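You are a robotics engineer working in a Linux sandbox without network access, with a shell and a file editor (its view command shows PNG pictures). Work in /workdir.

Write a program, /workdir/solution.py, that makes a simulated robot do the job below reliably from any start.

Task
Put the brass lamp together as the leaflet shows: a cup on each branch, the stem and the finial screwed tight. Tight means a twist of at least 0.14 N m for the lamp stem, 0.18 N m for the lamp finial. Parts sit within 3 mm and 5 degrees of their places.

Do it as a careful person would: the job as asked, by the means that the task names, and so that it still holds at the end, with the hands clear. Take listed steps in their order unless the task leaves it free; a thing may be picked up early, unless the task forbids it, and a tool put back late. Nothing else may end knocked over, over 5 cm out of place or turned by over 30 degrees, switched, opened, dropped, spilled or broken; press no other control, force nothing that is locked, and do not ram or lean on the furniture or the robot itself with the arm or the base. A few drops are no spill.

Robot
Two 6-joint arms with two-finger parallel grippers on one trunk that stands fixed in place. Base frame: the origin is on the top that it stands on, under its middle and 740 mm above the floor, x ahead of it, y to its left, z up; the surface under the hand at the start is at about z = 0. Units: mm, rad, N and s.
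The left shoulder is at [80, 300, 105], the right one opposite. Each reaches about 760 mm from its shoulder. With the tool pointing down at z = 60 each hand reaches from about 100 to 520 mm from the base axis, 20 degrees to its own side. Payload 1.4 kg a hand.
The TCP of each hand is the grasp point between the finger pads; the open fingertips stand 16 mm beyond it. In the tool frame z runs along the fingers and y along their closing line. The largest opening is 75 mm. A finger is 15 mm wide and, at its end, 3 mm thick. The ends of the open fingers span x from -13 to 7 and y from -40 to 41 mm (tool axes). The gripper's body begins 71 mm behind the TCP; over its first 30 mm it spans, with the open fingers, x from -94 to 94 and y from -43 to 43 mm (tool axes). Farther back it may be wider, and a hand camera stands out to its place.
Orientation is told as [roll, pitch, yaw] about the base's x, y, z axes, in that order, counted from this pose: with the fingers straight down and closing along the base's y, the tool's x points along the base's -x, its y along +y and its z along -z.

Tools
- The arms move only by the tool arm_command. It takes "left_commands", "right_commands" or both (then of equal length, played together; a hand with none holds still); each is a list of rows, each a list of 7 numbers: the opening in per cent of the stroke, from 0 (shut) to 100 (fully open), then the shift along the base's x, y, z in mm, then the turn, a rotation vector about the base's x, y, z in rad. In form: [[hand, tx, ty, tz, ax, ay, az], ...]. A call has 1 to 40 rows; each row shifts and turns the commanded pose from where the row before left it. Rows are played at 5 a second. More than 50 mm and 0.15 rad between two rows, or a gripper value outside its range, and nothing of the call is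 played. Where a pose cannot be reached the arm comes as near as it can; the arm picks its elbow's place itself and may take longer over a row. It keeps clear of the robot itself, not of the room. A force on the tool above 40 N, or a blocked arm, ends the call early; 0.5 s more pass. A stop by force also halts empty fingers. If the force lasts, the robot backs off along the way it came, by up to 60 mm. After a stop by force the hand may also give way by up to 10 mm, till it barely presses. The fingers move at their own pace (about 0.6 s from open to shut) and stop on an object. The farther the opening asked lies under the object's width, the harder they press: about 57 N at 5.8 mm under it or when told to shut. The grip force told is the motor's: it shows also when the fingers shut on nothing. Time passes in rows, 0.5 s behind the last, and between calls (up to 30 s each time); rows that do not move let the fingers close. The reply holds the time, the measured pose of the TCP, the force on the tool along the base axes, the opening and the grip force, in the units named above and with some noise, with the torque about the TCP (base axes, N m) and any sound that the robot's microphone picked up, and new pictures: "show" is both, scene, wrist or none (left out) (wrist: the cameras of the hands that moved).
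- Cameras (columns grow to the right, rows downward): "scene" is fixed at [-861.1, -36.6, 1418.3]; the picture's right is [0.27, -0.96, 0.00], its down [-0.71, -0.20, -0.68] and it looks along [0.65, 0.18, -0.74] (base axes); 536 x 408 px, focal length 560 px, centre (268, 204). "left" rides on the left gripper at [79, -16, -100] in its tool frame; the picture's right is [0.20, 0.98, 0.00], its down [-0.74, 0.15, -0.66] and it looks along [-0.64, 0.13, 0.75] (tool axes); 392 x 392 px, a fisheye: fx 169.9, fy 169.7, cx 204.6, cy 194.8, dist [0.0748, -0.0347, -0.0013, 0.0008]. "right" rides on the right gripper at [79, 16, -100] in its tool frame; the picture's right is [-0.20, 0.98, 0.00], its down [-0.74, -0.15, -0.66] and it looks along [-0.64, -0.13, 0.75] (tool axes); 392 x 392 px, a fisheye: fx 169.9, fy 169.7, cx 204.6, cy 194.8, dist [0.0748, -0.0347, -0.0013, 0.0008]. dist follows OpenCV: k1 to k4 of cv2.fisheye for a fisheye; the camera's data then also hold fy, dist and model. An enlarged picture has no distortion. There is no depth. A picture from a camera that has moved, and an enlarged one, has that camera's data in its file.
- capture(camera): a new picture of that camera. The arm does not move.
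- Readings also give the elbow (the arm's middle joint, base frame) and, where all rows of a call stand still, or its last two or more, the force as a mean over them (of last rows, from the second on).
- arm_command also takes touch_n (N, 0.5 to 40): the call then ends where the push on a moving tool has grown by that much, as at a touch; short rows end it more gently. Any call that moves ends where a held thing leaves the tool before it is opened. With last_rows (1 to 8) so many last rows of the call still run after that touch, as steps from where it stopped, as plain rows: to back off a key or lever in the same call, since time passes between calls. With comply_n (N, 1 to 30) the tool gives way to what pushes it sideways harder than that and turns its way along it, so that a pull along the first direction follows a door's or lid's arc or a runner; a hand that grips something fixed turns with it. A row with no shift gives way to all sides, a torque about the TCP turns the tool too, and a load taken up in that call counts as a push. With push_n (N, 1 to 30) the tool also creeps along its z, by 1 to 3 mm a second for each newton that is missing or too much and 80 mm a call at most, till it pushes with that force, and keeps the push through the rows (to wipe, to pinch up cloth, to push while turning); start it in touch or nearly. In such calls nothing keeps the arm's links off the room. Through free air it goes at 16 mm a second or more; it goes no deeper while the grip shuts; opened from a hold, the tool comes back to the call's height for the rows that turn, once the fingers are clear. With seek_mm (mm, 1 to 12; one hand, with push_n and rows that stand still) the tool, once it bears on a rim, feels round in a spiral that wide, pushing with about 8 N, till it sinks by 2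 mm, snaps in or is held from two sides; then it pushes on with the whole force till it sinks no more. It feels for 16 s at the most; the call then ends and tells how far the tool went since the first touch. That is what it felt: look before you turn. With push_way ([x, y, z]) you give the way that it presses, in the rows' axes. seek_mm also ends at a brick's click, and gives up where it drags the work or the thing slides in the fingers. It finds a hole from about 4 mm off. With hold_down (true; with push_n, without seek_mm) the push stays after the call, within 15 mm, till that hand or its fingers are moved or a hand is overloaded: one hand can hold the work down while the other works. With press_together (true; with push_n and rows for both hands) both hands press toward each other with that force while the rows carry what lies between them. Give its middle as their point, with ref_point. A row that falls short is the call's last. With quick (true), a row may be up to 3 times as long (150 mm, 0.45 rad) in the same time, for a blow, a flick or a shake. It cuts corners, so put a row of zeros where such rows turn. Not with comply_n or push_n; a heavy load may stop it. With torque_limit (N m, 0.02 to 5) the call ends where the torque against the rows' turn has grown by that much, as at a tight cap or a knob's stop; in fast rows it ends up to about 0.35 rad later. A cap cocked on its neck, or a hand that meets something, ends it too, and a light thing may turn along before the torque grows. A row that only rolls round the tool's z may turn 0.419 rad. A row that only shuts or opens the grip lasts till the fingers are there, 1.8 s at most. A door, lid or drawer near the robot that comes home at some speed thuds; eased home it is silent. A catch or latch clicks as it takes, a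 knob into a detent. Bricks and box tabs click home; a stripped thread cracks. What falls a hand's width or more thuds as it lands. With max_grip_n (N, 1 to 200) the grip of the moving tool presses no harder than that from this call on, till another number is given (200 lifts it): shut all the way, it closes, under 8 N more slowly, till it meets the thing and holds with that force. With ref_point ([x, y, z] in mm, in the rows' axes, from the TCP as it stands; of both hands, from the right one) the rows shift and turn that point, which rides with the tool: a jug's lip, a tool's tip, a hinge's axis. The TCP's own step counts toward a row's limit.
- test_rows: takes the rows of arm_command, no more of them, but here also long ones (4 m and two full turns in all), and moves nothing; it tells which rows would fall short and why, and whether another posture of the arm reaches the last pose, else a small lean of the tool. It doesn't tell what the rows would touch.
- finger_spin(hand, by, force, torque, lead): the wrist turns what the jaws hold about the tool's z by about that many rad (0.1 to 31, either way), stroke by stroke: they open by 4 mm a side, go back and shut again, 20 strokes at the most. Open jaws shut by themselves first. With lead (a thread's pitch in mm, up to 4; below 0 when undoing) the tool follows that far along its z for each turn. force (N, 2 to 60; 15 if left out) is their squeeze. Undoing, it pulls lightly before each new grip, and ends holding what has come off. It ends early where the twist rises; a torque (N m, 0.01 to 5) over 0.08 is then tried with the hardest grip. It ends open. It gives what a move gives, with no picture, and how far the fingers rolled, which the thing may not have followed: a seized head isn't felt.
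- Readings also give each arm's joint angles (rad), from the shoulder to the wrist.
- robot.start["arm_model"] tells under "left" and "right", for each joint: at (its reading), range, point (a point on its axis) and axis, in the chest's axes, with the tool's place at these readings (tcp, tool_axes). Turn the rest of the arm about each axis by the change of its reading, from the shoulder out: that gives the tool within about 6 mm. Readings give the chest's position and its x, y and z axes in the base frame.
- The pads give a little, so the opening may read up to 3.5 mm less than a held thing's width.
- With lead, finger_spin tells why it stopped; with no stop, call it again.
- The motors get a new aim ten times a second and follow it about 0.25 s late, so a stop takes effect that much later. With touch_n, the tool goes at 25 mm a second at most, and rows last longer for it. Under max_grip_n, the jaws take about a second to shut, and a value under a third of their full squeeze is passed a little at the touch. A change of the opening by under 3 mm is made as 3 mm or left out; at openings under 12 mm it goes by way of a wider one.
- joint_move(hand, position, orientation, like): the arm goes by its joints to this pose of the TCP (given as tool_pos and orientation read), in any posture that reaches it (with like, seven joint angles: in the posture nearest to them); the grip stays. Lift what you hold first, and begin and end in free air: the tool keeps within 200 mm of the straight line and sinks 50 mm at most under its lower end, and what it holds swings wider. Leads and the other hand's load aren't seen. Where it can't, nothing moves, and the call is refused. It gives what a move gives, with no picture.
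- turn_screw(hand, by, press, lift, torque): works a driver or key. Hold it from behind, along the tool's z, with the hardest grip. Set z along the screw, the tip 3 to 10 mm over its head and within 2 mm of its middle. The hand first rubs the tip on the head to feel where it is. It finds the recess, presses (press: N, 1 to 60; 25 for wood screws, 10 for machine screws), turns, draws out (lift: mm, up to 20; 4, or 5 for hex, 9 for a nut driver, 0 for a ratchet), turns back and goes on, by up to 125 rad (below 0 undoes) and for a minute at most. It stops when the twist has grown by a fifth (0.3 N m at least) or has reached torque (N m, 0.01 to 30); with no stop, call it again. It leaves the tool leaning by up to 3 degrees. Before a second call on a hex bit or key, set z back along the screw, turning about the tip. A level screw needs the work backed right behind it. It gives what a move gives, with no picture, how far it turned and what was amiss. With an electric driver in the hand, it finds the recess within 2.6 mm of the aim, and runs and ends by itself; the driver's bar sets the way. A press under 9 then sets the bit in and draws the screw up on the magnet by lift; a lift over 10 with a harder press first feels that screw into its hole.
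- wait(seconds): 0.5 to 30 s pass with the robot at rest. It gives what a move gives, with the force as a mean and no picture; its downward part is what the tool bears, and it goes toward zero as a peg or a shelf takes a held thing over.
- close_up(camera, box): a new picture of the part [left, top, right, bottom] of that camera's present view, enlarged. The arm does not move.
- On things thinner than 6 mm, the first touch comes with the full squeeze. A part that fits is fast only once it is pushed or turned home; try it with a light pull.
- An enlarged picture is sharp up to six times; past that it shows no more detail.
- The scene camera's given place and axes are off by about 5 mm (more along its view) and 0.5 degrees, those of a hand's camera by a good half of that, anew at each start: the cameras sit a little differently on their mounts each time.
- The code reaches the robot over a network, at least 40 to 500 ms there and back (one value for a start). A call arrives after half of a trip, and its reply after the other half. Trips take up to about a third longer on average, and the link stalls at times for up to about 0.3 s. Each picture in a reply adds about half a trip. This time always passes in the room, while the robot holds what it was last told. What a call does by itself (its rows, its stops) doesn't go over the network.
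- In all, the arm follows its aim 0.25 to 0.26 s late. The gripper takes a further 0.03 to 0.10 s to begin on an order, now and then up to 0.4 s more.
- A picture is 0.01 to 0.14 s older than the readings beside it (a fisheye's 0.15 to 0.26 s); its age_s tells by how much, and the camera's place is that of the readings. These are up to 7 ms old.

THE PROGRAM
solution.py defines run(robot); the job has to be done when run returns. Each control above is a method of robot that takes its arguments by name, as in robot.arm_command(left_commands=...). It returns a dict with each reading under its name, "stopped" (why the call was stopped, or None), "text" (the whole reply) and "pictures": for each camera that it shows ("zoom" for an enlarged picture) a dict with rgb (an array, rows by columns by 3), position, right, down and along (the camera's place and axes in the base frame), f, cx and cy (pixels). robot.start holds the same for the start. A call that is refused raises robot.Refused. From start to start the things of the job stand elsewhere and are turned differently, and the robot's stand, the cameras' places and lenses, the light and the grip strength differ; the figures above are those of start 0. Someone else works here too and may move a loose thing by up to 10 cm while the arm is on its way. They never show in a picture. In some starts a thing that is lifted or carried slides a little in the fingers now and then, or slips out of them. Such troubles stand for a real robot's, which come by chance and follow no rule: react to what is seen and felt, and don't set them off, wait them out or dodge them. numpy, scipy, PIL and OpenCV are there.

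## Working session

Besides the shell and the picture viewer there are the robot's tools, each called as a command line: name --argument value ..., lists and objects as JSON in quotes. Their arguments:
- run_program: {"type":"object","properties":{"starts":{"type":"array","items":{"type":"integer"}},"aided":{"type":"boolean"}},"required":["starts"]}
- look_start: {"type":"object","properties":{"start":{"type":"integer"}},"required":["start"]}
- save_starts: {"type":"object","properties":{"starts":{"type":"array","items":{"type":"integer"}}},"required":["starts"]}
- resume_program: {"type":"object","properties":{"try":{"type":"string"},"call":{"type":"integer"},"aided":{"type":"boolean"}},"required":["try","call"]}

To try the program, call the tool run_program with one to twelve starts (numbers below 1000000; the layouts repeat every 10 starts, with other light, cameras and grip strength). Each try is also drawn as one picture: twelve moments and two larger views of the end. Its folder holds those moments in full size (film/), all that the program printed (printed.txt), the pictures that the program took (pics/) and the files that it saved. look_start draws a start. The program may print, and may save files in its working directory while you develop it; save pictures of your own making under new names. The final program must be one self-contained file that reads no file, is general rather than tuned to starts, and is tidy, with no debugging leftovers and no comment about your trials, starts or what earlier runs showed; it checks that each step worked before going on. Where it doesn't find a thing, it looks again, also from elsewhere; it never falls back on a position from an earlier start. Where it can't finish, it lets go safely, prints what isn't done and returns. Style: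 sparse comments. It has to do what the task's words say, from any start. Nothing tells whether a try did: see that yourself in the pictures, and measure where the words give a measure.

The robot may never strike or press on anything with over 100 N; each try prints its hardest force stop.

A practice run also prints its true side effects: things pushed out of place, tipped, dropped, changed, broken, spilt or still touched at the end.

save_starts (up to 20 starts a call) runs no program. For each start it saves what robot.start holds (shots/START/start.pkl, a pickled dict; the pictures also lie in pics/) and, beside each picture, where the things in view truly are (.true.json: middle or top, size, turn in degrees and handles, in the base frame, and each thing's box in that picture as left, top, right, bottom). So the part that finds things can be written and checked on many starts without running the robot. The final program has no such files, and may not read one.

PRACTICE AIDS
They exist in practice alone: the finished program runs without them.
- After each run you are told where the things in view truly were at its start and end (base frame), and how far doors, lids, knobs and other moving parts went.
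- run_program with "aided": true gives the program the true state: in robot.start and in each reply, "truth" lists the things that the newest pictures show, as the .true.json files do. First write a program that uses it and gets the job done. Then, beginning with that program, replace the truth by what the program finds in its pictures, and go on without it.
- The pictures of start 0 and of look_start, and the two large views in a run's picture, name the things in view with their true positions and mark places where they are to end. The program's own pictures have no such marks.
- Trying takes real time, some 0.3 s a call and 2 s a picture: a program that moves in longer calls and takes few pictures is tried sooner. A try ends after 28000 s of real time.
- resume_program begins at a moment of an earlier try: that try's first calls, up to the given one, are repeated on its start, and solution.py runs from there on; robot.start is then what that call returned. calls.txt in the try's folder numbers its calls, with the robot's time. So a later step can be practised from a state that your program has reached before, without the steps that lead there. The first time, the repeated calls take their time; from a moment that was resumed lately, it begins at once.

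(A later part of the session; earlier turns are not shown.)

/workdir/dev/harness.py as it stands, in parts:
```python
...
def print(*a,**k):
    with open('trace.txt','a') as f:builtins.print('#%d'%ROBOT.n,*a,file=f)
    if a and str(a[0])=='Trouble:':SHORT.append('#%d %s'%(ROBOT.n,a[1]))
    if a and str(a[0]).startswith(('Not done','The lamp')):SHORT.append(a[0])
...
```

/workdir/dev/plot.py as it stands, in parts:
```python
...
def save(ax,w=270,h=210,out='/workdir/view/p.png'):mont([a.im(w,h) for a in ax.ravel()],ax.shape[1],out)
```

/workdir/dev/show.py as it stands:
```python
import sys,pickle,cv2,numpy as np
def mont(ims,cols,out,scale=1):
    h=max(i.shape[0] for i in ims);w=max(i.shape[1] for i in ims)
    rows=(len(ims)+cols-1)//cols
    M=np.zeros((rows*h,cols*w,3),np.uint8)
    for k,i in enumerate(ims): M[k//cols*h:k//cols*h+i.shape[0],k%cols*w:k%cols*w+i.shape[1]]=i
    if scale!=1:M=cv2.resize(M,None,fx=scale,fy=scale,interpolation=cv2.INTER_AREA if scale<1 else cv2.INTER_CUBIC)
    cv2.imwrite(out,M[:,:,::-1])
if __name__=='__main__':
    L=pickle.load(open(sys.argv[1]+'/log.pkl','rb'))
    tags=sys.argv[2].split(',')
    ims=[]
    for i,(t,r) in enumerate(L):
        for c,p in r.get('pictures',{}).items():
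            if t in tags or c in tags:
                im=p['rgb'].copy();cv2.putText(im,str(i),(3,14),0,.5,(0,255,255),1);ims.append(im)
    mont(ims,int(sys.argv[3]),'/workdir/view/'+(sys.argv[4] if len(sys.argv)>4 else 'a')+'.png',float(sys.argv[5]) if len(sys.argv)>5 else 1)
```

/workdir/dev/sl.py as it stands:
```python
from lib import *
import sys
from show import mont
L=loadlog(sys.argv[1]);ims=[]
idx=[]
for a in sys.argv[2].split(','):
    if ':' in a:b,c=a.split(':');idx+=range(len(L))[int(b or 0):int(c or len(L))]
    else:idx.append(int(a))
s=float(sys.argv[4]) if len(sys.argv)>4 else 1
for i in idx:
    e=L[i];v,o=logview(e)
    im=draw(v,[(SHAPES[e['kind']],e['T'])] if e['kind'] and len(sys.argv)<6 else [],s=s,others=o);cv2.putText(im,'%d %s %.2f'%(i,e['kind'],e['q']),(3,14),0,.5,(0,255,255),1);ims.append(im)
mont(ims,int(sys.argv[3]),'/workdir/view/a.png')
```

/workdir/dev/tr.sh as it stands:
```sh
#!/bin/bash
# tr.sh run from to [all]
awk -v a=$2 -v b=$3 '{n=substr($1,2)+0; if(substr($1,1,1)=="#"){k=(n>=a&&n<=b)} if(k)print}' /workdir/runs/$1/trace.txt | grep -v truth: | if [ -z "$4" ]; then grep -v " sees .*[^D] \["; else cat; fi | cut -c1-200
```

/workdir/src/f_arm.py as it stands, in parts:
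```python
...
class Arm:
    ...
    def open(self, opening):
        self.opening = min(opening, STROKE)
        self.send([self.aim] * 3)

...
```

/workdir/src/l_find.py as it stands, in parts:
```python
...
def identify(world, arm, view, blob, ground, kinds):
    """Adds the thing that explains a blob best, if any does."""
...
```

View /workdir/runs/028_start43/film.png

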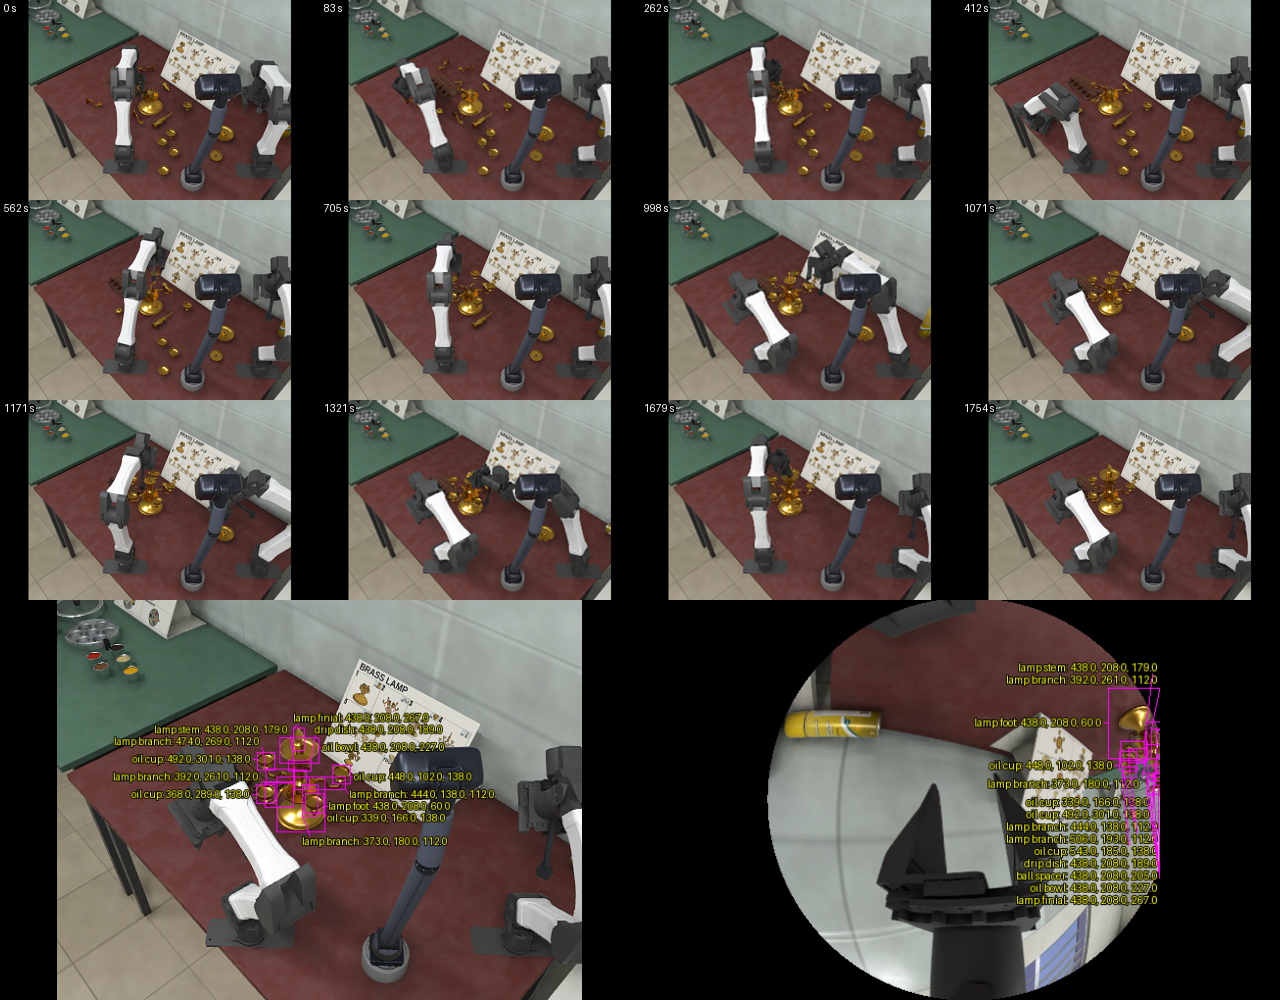

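```bash
cd /workdir/dev; export OMP_NUM_THREADS=1; python sl.py ../runs/028_start43 6,29,31,35 2 1.2; python - <<'EOF'
from PIL import Image
import glob
a=Image.open('/workdir/view/a.png');ims=[Image.open(f) for f in ['/workdir/runs/028_start43/pics/003_scene.png','/workdir/runs/028_start43/pics/000_right.png','/workdir/runs/028_start43/pics/000_left.png']]
o=Image.new('RGB',(max(a.width,1330),a.height+410));o.paste(a,(0,0));x=0
for i in ims:o.paste(i,(x,a.height));x+=i.width
o.save('/workdir/view/a.png')
EOF
for n in 0 1 2 3 4 5 6 7 8 9; do python -c "
import json
print($n,[(t['name'],t['centre'],t['size']) for t in json.load(open('layout$n.json')) if 'lamp' not in t['name'] and 'oil' not in t['name'] and 'dish' not in t['name'] and 'spacer' not in t['name']])"; done; grep -c "identify.*can0" ../runs/028_*/trace.txt; grep -c "identify.*rack0" ../runs/028_*/trace.txt
```

```text
0 [('lid', [205.0, -474.0, 190.0], [57.0, 57.0, 52.0])]
1 [('furniture polish can', [205.0, -403.0, 98.0], [57.0, 57.0, 195.0])]
2 []
3 [('furniture polish can', [276.0, -474.0, 98.0], [57.0, 57.0, 195.0])]
4 []
5 []
6 [('branch holder', [270.0, 320.0, 13.0], [210.0, 110.0, 26.0])]
7 [('branch holder', [488.0, 389.0, 13.0], [210.0, 110.0, 26.0])]
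8 []
9 [('branch holder', [488.0, 389.0, 13.0], [210.0, 110.0, 26.0]), ('lid', [205.0, -474.0, 190.0], [57.0, 57.0, 52.0])]
../runs/028_start40/trace.txt:1
../runs/028_start41/trace.txt:0
../runs/028_start42/trace.txt:0
../runs/028_start43/trace.txt:0
../runs/028_start45/trace.txt:0
../runs/028_start46/trace.txt:0
../runs/028_start40/trace.txt:1
../runs/028_start41/trace.txt:1
../runs/028_start42/trace.txt:1
../runs/028_start43/trace.txt:1
../runs/028_start45/trace.txt:1
../runs/028_start46/trace.txt:1
```

View /workdir/view/a.png

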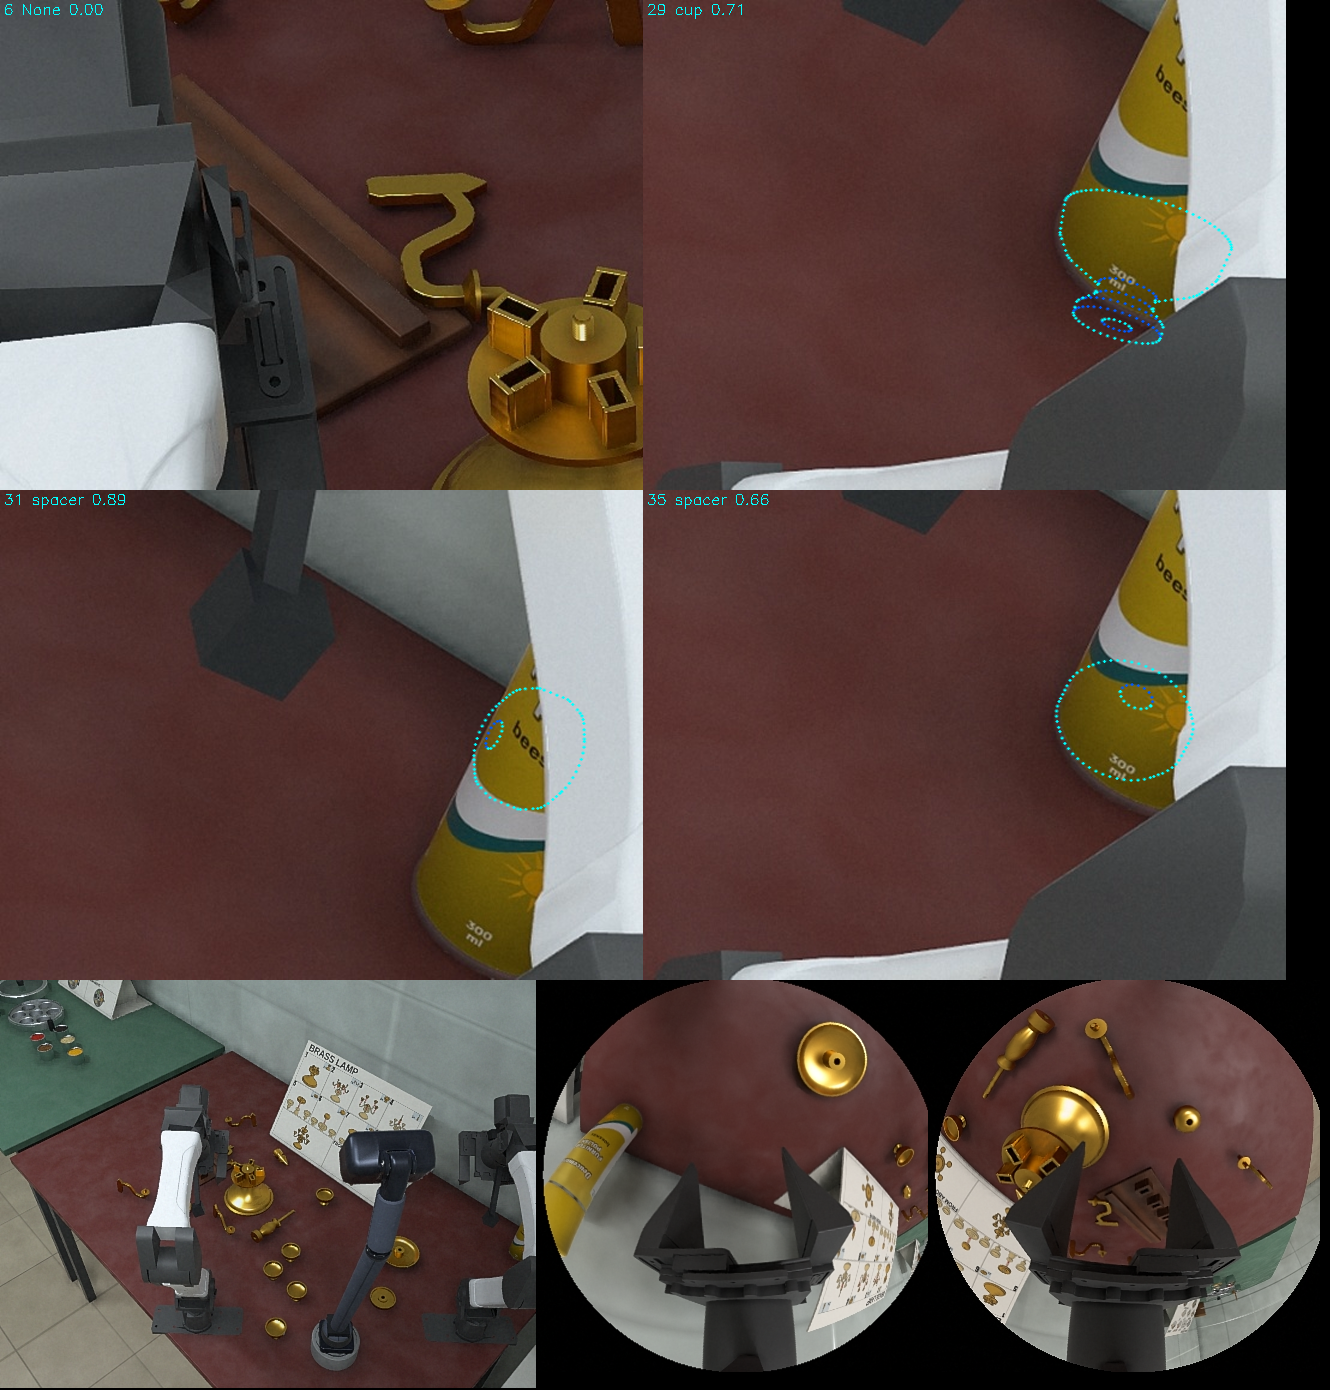

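```bash
cd /workdir/dev; ls ../shots | tr '\n' ' '; python - <<'EOF'
from PIL import Image
import json,glob
o=Image.new('RGB',(392*5,392*2))
for n in range(10):
    o.paste(Image.open(f'/workdir/shots/{n}/pics/000_right.png'),(392*(n%5),392*(n//5)))
    out=set()
    for f in glob.glob(f'/workdir/shots/{n}/pics/*.true.json'):
        d=json.load(open(f));d=d if isinstance(d,list) else d.get('things',d)
        for t in d:
            if not any(k in t['name'] for k in('lamp ','oil','dish','spacer')):out.add((t['name'],tuple(t.get('centre',[]))))
    print(n,out,json.load(open(f'/workdir/shots/{n}/pics/000_right.json'))['position'])
o.save('/workdir/view/a.png')
EOF
```

```text
0 1 10 11 12 13 14 15 16 17 18 19 2 3 4 5 6 7 8 9 0 set() [228.7, -281.9, 230.4]
1 {('furniture polish can', (205.0, -403.0, 98.0))} [221.8, -225.3, 230.3]
2 set() [228.9, -281.7, 231.1]
3 {('furniture polish can', (276.0, -474.0, 98.0))} [227.9, -281.6, 231.2]
4 set() [310.6, -203.4, 230.0]
5 set() [309.4, -203.5, 230.7]
6 set() [319.4, -281.8, 231.3]
7 {('branch holder', (488.0, 389.0, 13.0))} [228.2, -281.9, 231.0]
8 set() [220.8, -226.8, 231.0]
9 set() [227.9, -281.7, 230.9]
```

View /workdir/view/a.png

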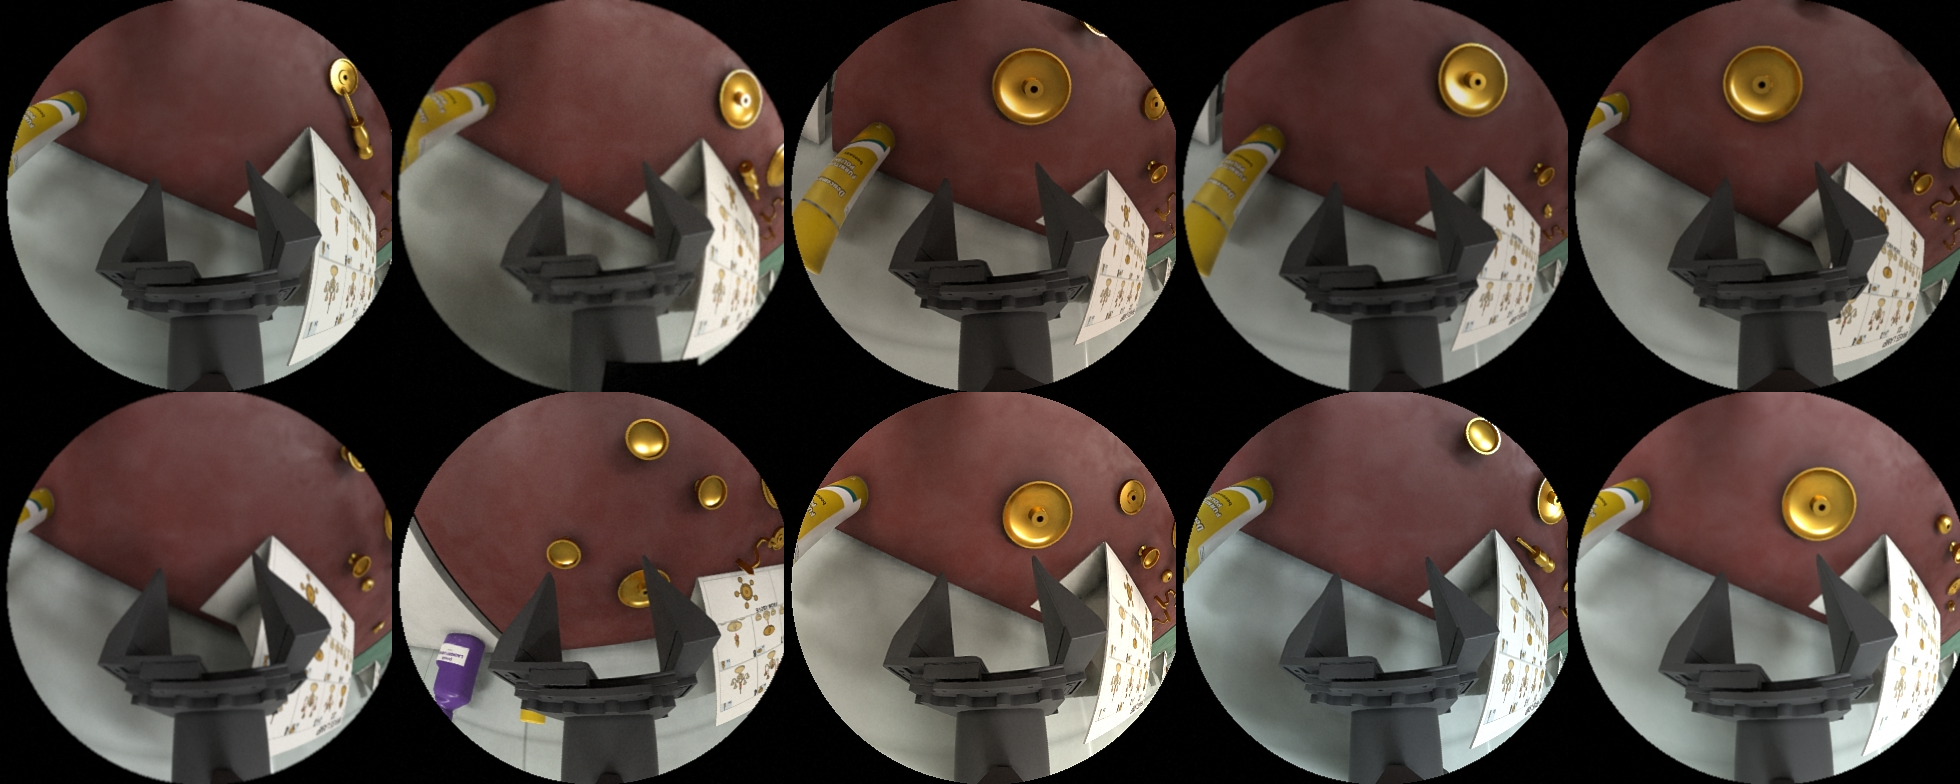

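```bash
cd /workdir/dev; export OMP_NUM_THREADS=1; ./tr.sh 028_start43 228 248 all;  ./tr.sh 028_start43 298 315 all; ./tr.sh 028_start43 412 470 all
```

```text
#228 --- checkpoint 228 t=225 cpu=26
#228 scores [[-30]]
#228 carry left branch [597. 275.   7.] to [316. 537.   3.] False 11.8 22.0
#231  [125] left sees branch q0.39 n314 s2.4 BAD [ 1.8 -0.7 -0.3] [ 0.2 -0.   0.2]
#232  [126] left sees branch q0.43 n318 s2.2  [-2.7 -2.5  4.9] [-1.1 10.1 -0.1]
#232 Trouble: the branch has moved
#234 --- checkpoint 234 t=234 cpu=27
#234 scores [[-30]]
#234 carry left branch [596. 277.   7.] to [297. 422.   1.] False 2.6 22.0
#237  [127] left sees branch q0.41 n290 s3.1 BAD [-0.  -1.6 -1.5] [-0.8  0.4  0.3]
#238  [128] left sees branch q0.49 n294 s3.1  [ 0.6 -1.1 -2.6] [ 0.1 -5.3  1.2]
#240  [129] left sees branch q0.48 n275 s3.1  [ 1.1 -0.7 -1.4] [-0.3  0.3 -0.1]
#240 Trouble: the branch has moved
#242 --- checkpoint 242 t=248 cpu=29
#242 scores [[-30]]
#242 carry left branch [594. 279.   7.] to [343. 476.   3.] False 6.6 22.0
#246  [130] left sees branch q0.39 n322 s3.3 BAD [-0.9 -1.8  2.9] [-0.1 -0.5  0.1]
#247  [131] left sees branch q0.52 n317 s3.8  [ 1.8 -1.6 -2. ] [-0.9 -5.7  0. ]
#247  [132] left sees branch q0.54 n317 s4.1  [ 1.9 -1.9 -2.2] [-1.2 -5.5  0.1]
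#247 Trouble: the branch has moved
#298 --- checkpoint 298 t=317 cpu=35
#298 scores [[-30]]
#298 carry left branch [320. 461.   7.] to [338. 557.   1.] False 13.3 22.0
#301  [150] left sees branch q0.69 n361 s2.6  [-1.4 -0.1 -1.6] [-0.3  0.   0.1]
#303  [151] left sees branch q0.69 n338 s4.3  [ 0.6 -0.2 -1.3] [-0.1  0.2 -0. ]
#303  [152] left sees branch q0.69 n339 s1.4  [ 0.7 -0.3 -1.3] [-0.2  0.2 -0.1]
#305  [153] left sees branch q0.73 n335 s1.1  [-0.1 -0.3 -0.3] [ 0.   0.1 -0. ]
#307  [154] left sees branch q0.72 n336 s2.0  [-0.2  0.2 -0.5] [-0.   0.1 -0. ]
#311 gripped 22.0 20.7 56.7
#313  [155] left sees branch q0.73 n320 s2.4  [-1.  -3.4  1.9] [-10.9   1.3  -1.1]
#313 in hand [ -1.    -3.35   1.83 -10.88   1.32  -1.07] 20.7 [-0.5  0.  -2.2]
#313 Trouble: the branch cannot be set down as it is held
#315 --- checkpoint 315 t=334 cpu=35
#315 scores [[-30]]
#315 carry left branch [319. 452.  22.] to [417. 530.   3.] False 20.7 20.7
#412 --- checkpoint 412 t=447 cpu=41
#412 scores [[-30]]
#412 carry left branch [361. 520.   7.] to [322. 497.   1.] False 10.4 22.0
#415  [185] left sees branch q0.73 n327 s2.0  [ 0.  -0.3 -1.9] [ 0.  -0.1  0. ]
#417  [186] left sees branch q0.75 n312 s1.6  [ 0.   0.  -1.1] [-0.1  0.   0. ]
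#419  [187] left sees branch q0.76 n297 s1.3  [ 0.   0.4 -0.7] [-0.  0. -0.]
#421  [188] left sees branch q0.76 n288 s1.3  [-0.1 -0.2 -0.5] [-0.1  0.1  0. ]
#425 gripped 22.0 20.7 56.5
#427  [189] left sees branch q0.73 n273 s1.0  [-0.3 -0.8  1.3] [-0.1  0.6  0.2]
#427 in hand [-0.39 -0.75  1.13 -0.14  0.6   0.2 ] 20.7 [ 0.1  0.3 -1.8]
#430  [190] left sees branch q0.74 n272 s0.4  [0.  0.  0.3] [ 0.2 -0.1  0.1]
#432  [191] left sees branch q0.73 n272 s0.3  [-0.   0.   0.1] [ 0.1 -0.  -0. ]
#436  [192] left sees branch q0.77 n291 s1.0  [-0.7  1.1  0.4] [-0.   0.2 -0.3]
#437 --- checkpoint 437 t=479 cpu=43
#437 scores [[17.0]]
#437 carry left branch [301. 460.  21.] to [465. 200.  87.] True 17.0 22.0
#440  [193] left sees branch q0.71 n285 s2.3  [ 1.5 -0.7  0.1] [-0.1  0.  -0.3]
#442  [194] left sees branch q0.71 n236 s4.1  [-0.6 -1.5 -0.2] [-0.   0.   0.2]
#442  [195] left sees branch q0.71 n237 s1.6  [-0.8 -1.5  0. ] [-0.1  0.3  0.2]
#444  [196] left sees branch q0.70 n209 s0.7  [-0.2  0.  -0.4] [0.1 0.  0. ]
#446  [197] left sees branch q0.66 n204 s1.9  [ 0.6 -0.1 -0. ] [-0.   0.1 -0.1]
#448 gripped 22.0 20.6 56.7
#450  [198] left sees branch q0.73 n232 s1.1  [-1.  -0.2  1.5] [-0.3  0.8  0.6]
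#450 in hand [-0.98 -0.2   1.4  -0.29  0.76  0.54] 20.6 [ 0.4 -0.4 -1.6]
#454  [199] left sees branch q0.67 n232 s0.2  [ 0.  -0.1 -0.1] [-0.  -0.1  0.1]
#455  [200] left sees foot q0.64 n594 s2.0  [-1.1 -1.3  0.6] [-0.1  0.  -0.3]
#456  [201] scene sees foot q0.66 n875 s0.9  [-1.1  1.7  2.1] [-0.  -0.   0.2]
#459  [202] scene sees branch q0.73 n237 s3.6  [ 5.5  0.2 -3.9] [-0.1 -0.  -0.2]
#459  [203] scene sees branch q0.73 n237 s1.7  [ 5.7  0.2 -4. ] [-0.2 -0.  -0.2]
#459  [204] scene sees foot q0.65 n307 s0.7  [-0.4  0.6  0.8] [0.  0.  0.1]
#460  [205] left sees branch q0.69 n232 s0.5  [-0.1  0.1  0. ] [ 0.  -0.   0.1]
#460  [206] left sees foot q0.60 n524 s1.8  [-0.3 -1.1  0.9] [-0.1  0.  -0. ]
#463  [207] scene sees branch q0.71 n234 s3.8  [ 5.2  0.6 -5.4] [ 0.1  0.  -0.1]
#463  [208] scene sees branch q0.71 n235 s1.2  [ 4.8  0.4 -5.1] [-0.  -0.  -0.1]
#463  [209] scene sees foot q0.65 n315 s0.6  [-0.4  0.6  0.8] [0.  0.  0.1]
#464  [210] left sees branch q0.66 n232 s0.6  [-0.2  0.2 -0.2] [-0. -0.  0.]
#464  [211] left sees foot q0.58 n523 s1.0  [-0.2 -0.4  0.8] [-0.  0. -0.]
#468 lined up [ 1.05 20.41  0.  ]
#469 lowered 16 0 [ 0.55 14.71  0.01] [2.52 0.13 0.09] [-0.01  0.02 -0.02]
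#470 lowered 12 0 [0.11 9.95 0.01] [ 4.72 -0.1   0.56] [ 0.   -0.03 -0.02]
```

```bash
cd /workdir/dev; export OMP_NUM_THREADS=1; python sl.py ../runs/028_start43 125,126,132,154,155,188,189,202 4 1.15
```

```text
(no output)
```

View /workdir/view/a.png

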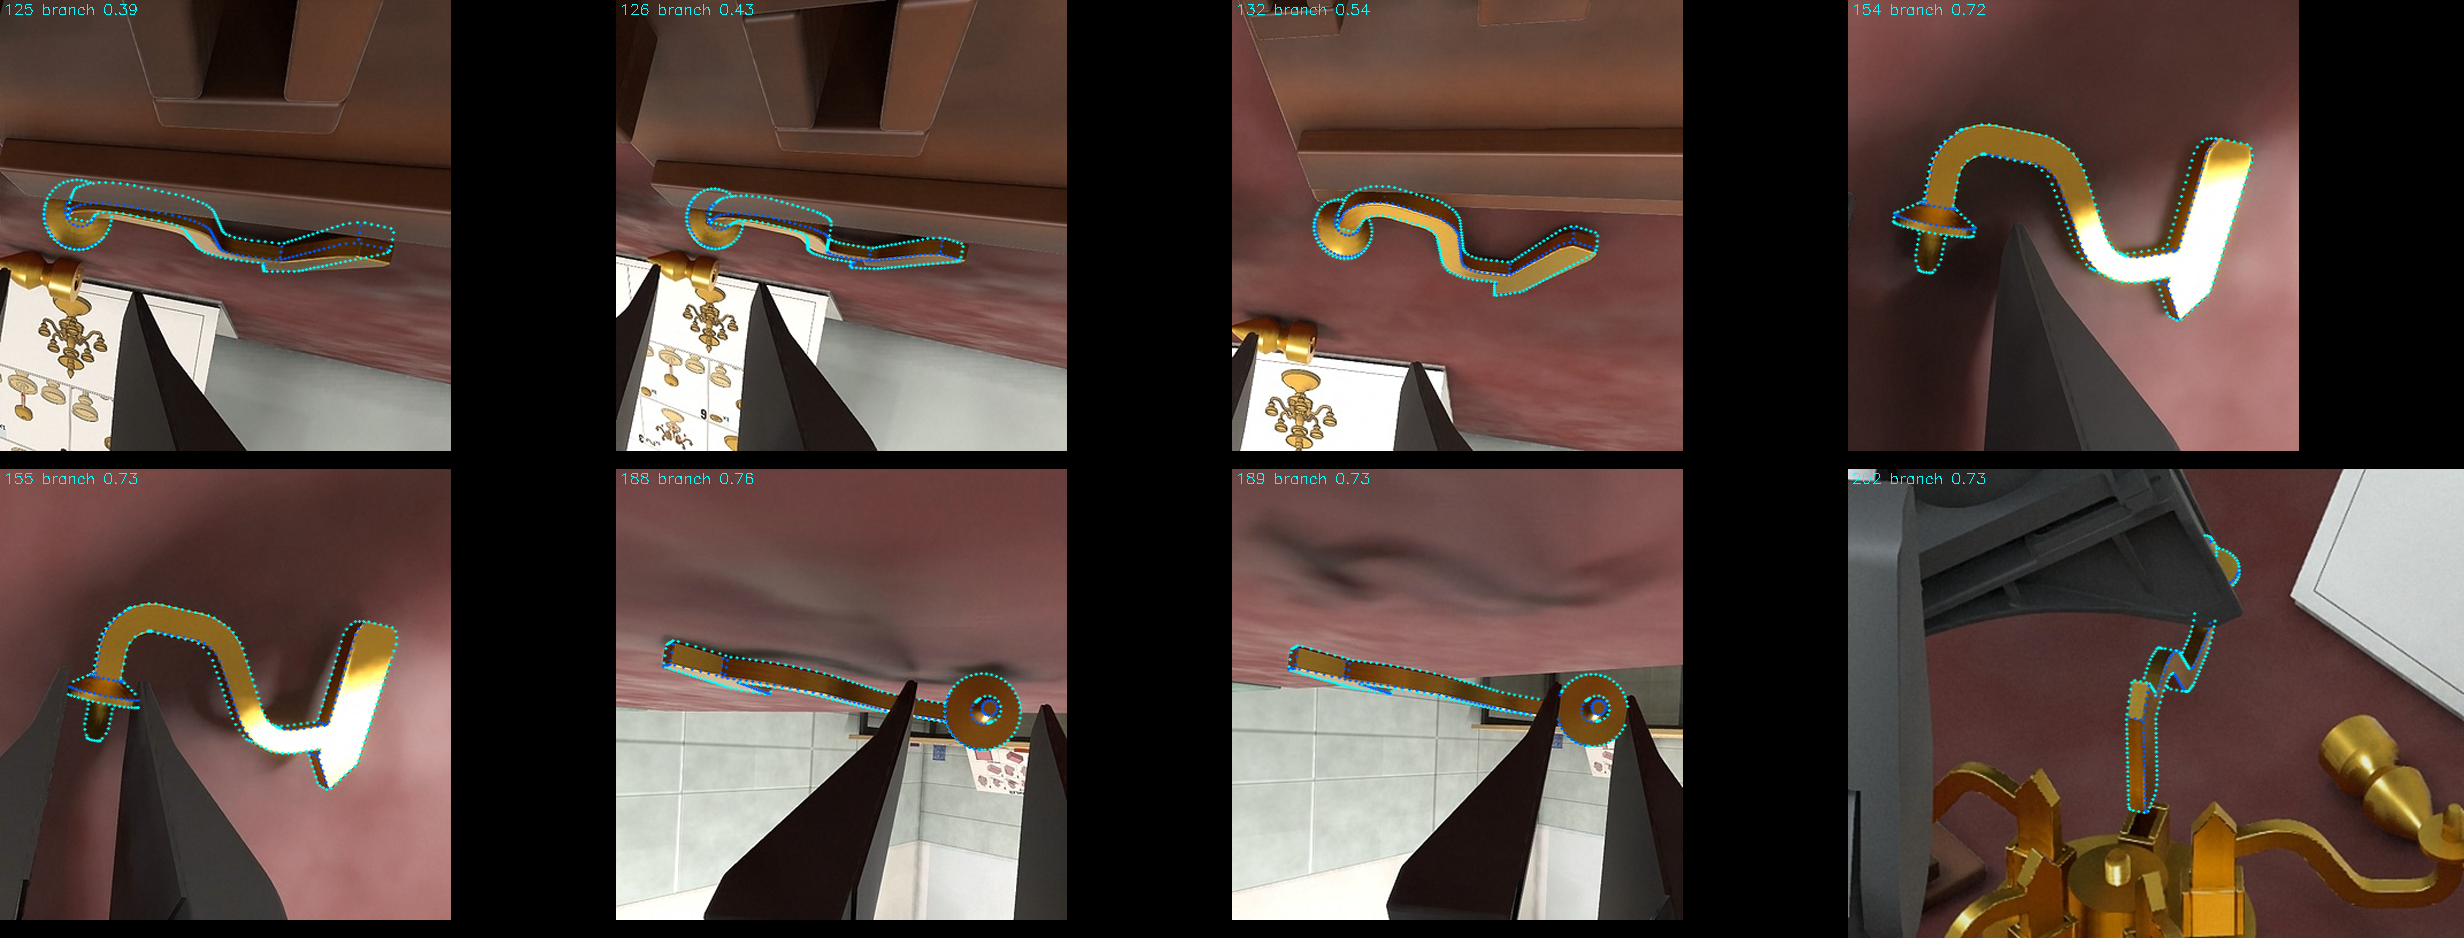

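```bash
cd /workdir/dev; export OMP_NUM_THREADS=1; ./tr.sh 028_start41 655 662;  ./tr.sh 028_start41 935 1012 all; ./tr.sh 028_start41 1040 1239
```

```text
#657 --- checkpoint 657 t=714 cpu=53
#657 scores [[-30]]
#657 carry left dish [153. 219.   5.] to [340. 540.   0.] False 18.1 59
#661 Trouble: left hand out of reach, approached as far as the arm can
#935  [423] left sees bowl q0.53 n423 s2.0  [ 0.  -0.5 -0.4] [-0.  0. -0.]
#937 gripped 22 21.0 51.4
#939  [424] left sees bowl q0.55 n428 s0.6  [-0.8 -0.1 -0.1] [-0.4  0.   0. ]
#939 in hand [-0.73 -0.04 -0.16 -0.35  0.04  0.  ] 21.0 [ 1.2 -1.1 -3.8]
#942  [425] left sees bowl q0.54 n428 s0.3  [ 0.1  0.1 -0. ] [ 0.1 -0.   0. ]
#943  [426] left sees stem q0.61 n173 s1.3  [ 1.   0.6 -0.2] [ 0.1 -0.1  0. ]
#944  [427] scene sees stem q0.68 n183 s1.6  [-0.6 -1.1  0.8] [-0.1  0.  -0. ]
#947  [428] scene sees bowl q0.63 n434 s1.6  [ 0.6 -0.4  0.4] [ 0.   0.1 -0. ]
#947  [429] scene sees stem q0.68 n26 s0.4  [-1.7 -1.4  1.4] [-0. -0. -0.]
#948  [430] left sees bowl q0.52 n428 s0.9  [-0.1  0.1 -0.1] [-0.1 -0.1  0. ]
#948  [431] left sees stem q0.61 n45 s0.8  [ 0.1 -0.2  0.2] [0.  0.1 0. ]
#951  [432] scene sees bowl q0.64 n436 s1.2  [ 0.8 -0.4 -0.1] [ 0.1  0.1 -0. ]
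#951  [433] scene sees stem q0.65 n22 s1.5  [ 0.3  0.4 -0.3] [-0.2 -0.1 -0. ]
#952  [434] left sees bowl q0.52 n428 s0.6  [ 0.1 -0.  -0.1] [-0.  -0.1 -0. ]
#952  [435] left sees stem q0.72 n30 s0.9  [ 0.1 -0.1  0.1] [ 0.1  0.1 -0. ]
#953 lined up [ 0.46 33.3   0.01]
#954 lowered 27.1 0 [ 0.73 24.79  0.  ] [ 1.75 -1.64 -0.19] [0.   0.03 0.03]
#955 lowered 23.1 0 [ 0.18 20.85  0.  ] [ 1.52 -1.54 -0.31] [-0.01  0.04  0.03]
#956 lowered 18.1 0 [ 0.79 16.9   0.01] [ 1.77 -1.62 -0.34] [-0.01  0.07  0.01]
#957 lowered 7.100000000000001 0 [0.95 5.39 0.  ] [ 1.7  -1.87  0.13] [ 0.04  0.1  -0.01]
#958 lowered 0 0 [ 0.52 -1.24  0.  ] [ 1.81 -1.77  1.6 ] [ 0.02  0.07 -0.03]
#961  [436] left sees bowl q0.62 n470 s1.3  [-0.1 -0.9 -0.8] [-0.   0.1 -0. ]
#961 placed bowl True [ 0.41 -0.78  0.  ]
#962  [437] scene sees bowl q0.66 n499 s2.1  [ 1.1  0.4 -0.2] [-0.1 -0.1  0. ]
#963 --- checkpoint 963 t=1094 cpu=73
#963 scores [[-30]]
#963 carry left finial [682. 531.  12.] to [340. 511.  14.] False 9.8 58.0
#966  [438] left sees finial q0.59 n144 s2.2  [-1.   0.7  2. ] [-0.2 -0.3 -0.1]
#968  [439] left sees finial q0.01 n145 s0.6 BAD [0.4 0.1 0. ] [-0.  0.  0.]
#969  [440] left sees finial q0.03 n144 s0.9 BAD [-0.5 -0.2  0.1] [-0.  -0.  -0.1]
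#970  [441] left sees finial q0.11 n144 s2.8 BAD [-5.4 -5.4  8.4] [-2.6  0.1 -0.8]
#971  [442] scene sees finial q0.00 n0 s0.0 BAD [0. 0. 0.] [0. 0. 0.]
#971 Trouble: the finial is not where it was
#973 --- checkpoint 973 t=1108 cpu=77
#975  [443] identify 702.0 621.0 13.0 finial1 0.97(q0.70 s0.92) finial1 0.62(q0.39 s1.01) finial1 0.62(q0.39 s1.01)
#975  [444] left sees finial q0.71 n164 s1.6  [-0.4  0.   0. ] [0.  0.5 0.1]
#976 --- checkpoint 976 t=1108 cpu=78
#976 scores [[-30]]
#976 carry left finial [702. 621.  12.] to [206. -15.  14.] False -1.4 26.0
#979  [445] left sees finial q0.62 n146 s1.2  [-0.8 -0.7  0.6] [-0.1 -0.2 -0. ]
#981  [446] left sees finial q0.58 n130 s2.7  [-0.4 -1.5  0.5] [0.1 0.  0. ]
#983  [447] left sees finial q0.60 n131 s4.2  [ 2.3 -0.7  0.2] [ 0.   0.3 -0.1]
#983  [448] left sees finial q0.60 n130 s1.5  [ 2.3 -0.7  0.2] [-0.1  0.3 -0.1]
#985  [449] left sees finial q0.14 n142 s2.4 BAD [ 1.4 -0.2 -0.1] [ 0.   0.2 -0. ]
#987    stopped: stopped in row 4 (left hand): the force on the tool passed its limit at 40 N (the readings are from after the stop); the commanded pose is now the measured one
#987 Trouble: stopped in row 4 (left hand): the force on the tool passed its limit at 40 N (the readings are from after the stop); the commanded pose is now the measured one
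#989 --- checkpoint 989 t=1133 cpu=90
#989 scores [[-30]]
#989 carry left finial [704. 619.  12.] to [206. -15.  14.] False -7.5 26.0
#992  [450] left sees finial q0.62 n140 s5.1  [-2.5  3.1 -0.8] [-0.9 -0.2  0.1]
#992  [451] left sees finial q0.61 n130 s1.5  [-2.6  3.  -1.1] [-1.5 -0.4  0.1]
#994  [452] left sees finial q0.61 n130 s5.4  [ 1.2 -3.   1. ] [0.4 0.3 0.2]
#994  [453] left sees finial q0.60 n131 s1.1  [ 1.2 -3.   1.1] [ 0.5  0.5 -0.1]
#996  [454] left sees finial q0.58 n130 s5.1  [ 3.4 -1.9  0.2] [0.1 0.2 0.2]
#996  [455] left sees finial q0.60 n130 s1.2  [ 3.4 -1.9  0.4] [ 0.   0.1 -0.1]
#998  [456] left sees finial q0.16 n131 s3.4 BAD [ 2.9 -0.5 -0.7] [0.  0.4 0.1]
#1002 gripped 26.0 24.4 51.2
#1004  [457] left sees finial q0.57 n115 s1.9  [ 3.4 -0.1 -3.7] [-0.7  1.8 -0. ]
#1004 in hand [ 3.35 -0.07 -3.57 -0.74  1.79  0.  ] 24.4 [ 6.5  4.2 -0.4]
#1008  [458] left sees finial q0.61 n113 s0.4  [-0.  -0.   0.2] [-0.1 -0.1 -0. ]
#1011  [459] left sees finial q0.62 n114 s0.3  [-0.   0.  -0.1] [-0.1  0.1  0. ]
#1046 lined up [ 0.32 10.59  0.  ]
#1047 lowered 6.8 0 [0.35 6.54 0.  ] [-1.59  1.06  2.19] [-0.03  0.22  0.02]
#1048 lowered 6.8 1.2 [0.22 6.54 0.01] [-1.38  0.63 -0.01] [-0.08  0.06  0.01]
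#1051 placed finial True [0.58 7.32 0.01]
#1053 --- checkpoint 1053 t=1220 cpu=108
#1065 gripped 26.0 25.2 50.8
#1066 stroke 110 None 0.04 [-0.01  0.    0.05] 25.2 [0.29 6.96 0.01]
#1073 gripped 26.0 25.2 52.0
#1074 stroke 110 None 0.02 [ 0.1  -0.05  0.02] 24.9 [0.32 6.5  0.01]
#1081 gripped 26.0 24.9 51.1
#1082 stroke 110 None -0.02 [0.08 0.09 0.08] 24.9 [0.34 5.88 0.01]
#1089 gripped 26.0 24.9 51.4
#1090 stroke 110 None 0.02 [-0.14  0.03  0.05] 24.9 [0.39 5.47 0.01]
#1096 gripped 26.0 24.6 50.5
#1097 stroke 110 None 0.0 [0.08 0.03 0.08] 24.6 [0.52 5.22 0.01]
#1103 gripped 26.0 24.9 51.1
#1104 stroke 109 None 0.03 [0.07 0.06 0.02] 24.9 [0.59 4.83 0.01]
#1111 gripped 26.0 24.9 51.5
#1112 stroke 110 None -0.05 [-0.08  0.03  0.  ] 24.9 [0.65 4.44 0.01]
#1119 gripped 26.0 24.9 50.4
#1120 stroke 110 None -0.05 [ 0.01 -0.22  0.03] 24.9 [0.7  3.9  0.01]
#1127 gripped 26.0 25.2 51.0
#1128 stroke 110 None -0.03 [-0.03 -0.01  0.06] 24.9 [0.75 3.69 0.01]
#1135 gripped 26.0 25.2 51.4
#1136 stroke 110 None -0.07 [-0.04 -0.05  0.01] 24.9 [0.77 3.36 0.01]
#1142 gripped 26.0 25.2 51.2
#1143 stroke 110 None -0.05 [0.12 0.08 0.  ] 24.9 [0.83 2.85 0.01]
#1149 gripped 26.0 25.2 51.0
#1150 stroke 110 None -0.04 [ 0.06 -0.02  0.  ] 24.9 [0.9  2.47 0.01]
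#1157 gripped 26.0 25.2 51.5
#1158 stroke 110 None -0.02 [-0.02  0.07  0.03] 24.9 [0.89 2.01 0.01]
#1164 gripped 26.0 25.2 51.2
#1165 stroke 110 None 0.01 [ 0.18  0.12 -0.05] 25.2 [0.9  1.73 0.01]
#1172 gripped 26.0 25.2 51.1
#1173 stroke 110 None -0.06 [ 0.    0.07 -0.02] 24.9 [0.86 1.47 0.01]
#1180 gripped 26.0 25.2 51.4
#1181 stroke 110 None -0.02 [-0.04  0.06  0.04] 25.2 [0.86 1.08 0.01]
#1187 gripped 26.0 25.2 50.9
#1188 stroke 110 None -0.06 [-0.01 -0.01  0.  ] 24.9 [0.78 0.81 0.01]
#1194 gripped 26.0 24.9 52.1
#1195 stroke 110 None -0.02 [0.12 0.06 0.06] 24.9 [0.79 0.43 0.01]
#1202 gripped 26.0 25.2 51.0
#1203 stroke 110 None -0.04 [-0.04  0.04  0.01] 25.2 [0.81 0.   0.01]
#1209 gripped 26.0 25.2 51.6
#1210 stroke 109 None -0.04 [-0.01  0.01  0.  ] 24.6 [ 0.8  -0.17  0.01]
#1217 gripped 26.0 24.9 51.1
#1218    stopped: stopped in row 4 (left hand): the torque grew by the amount asked; the commanded pose is now the measured one
#1218 stroke 13 stopped in row 4 (left hand): the torque grew by the amount asked; the commanded pose is now the measured one -0.03 [-0.04 -0.11 -0.08] 24.9 [ 0.83 -0.4   0.02]
#1225 gripped 26.0 25.5 49.2
#1226    stopped: stopped in row 6 (left hand): the torque grew by the amount asked; the commanded pose is now the measured one
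#1226 stroke 10 stopped in row 6 (left hand): the torque grew by the amount asked; the commanded pose is now the measured one -0.07 [-0.03 -0.14 -0.04] 24.9 [ 0.64 -0.53  0.01]
#1232 --- checkpoint 1232 t=1526 cpu=112
#1237 --- checkpoint 1237 t=1533 cpu=112
#1239 The lamp is assembled.
```

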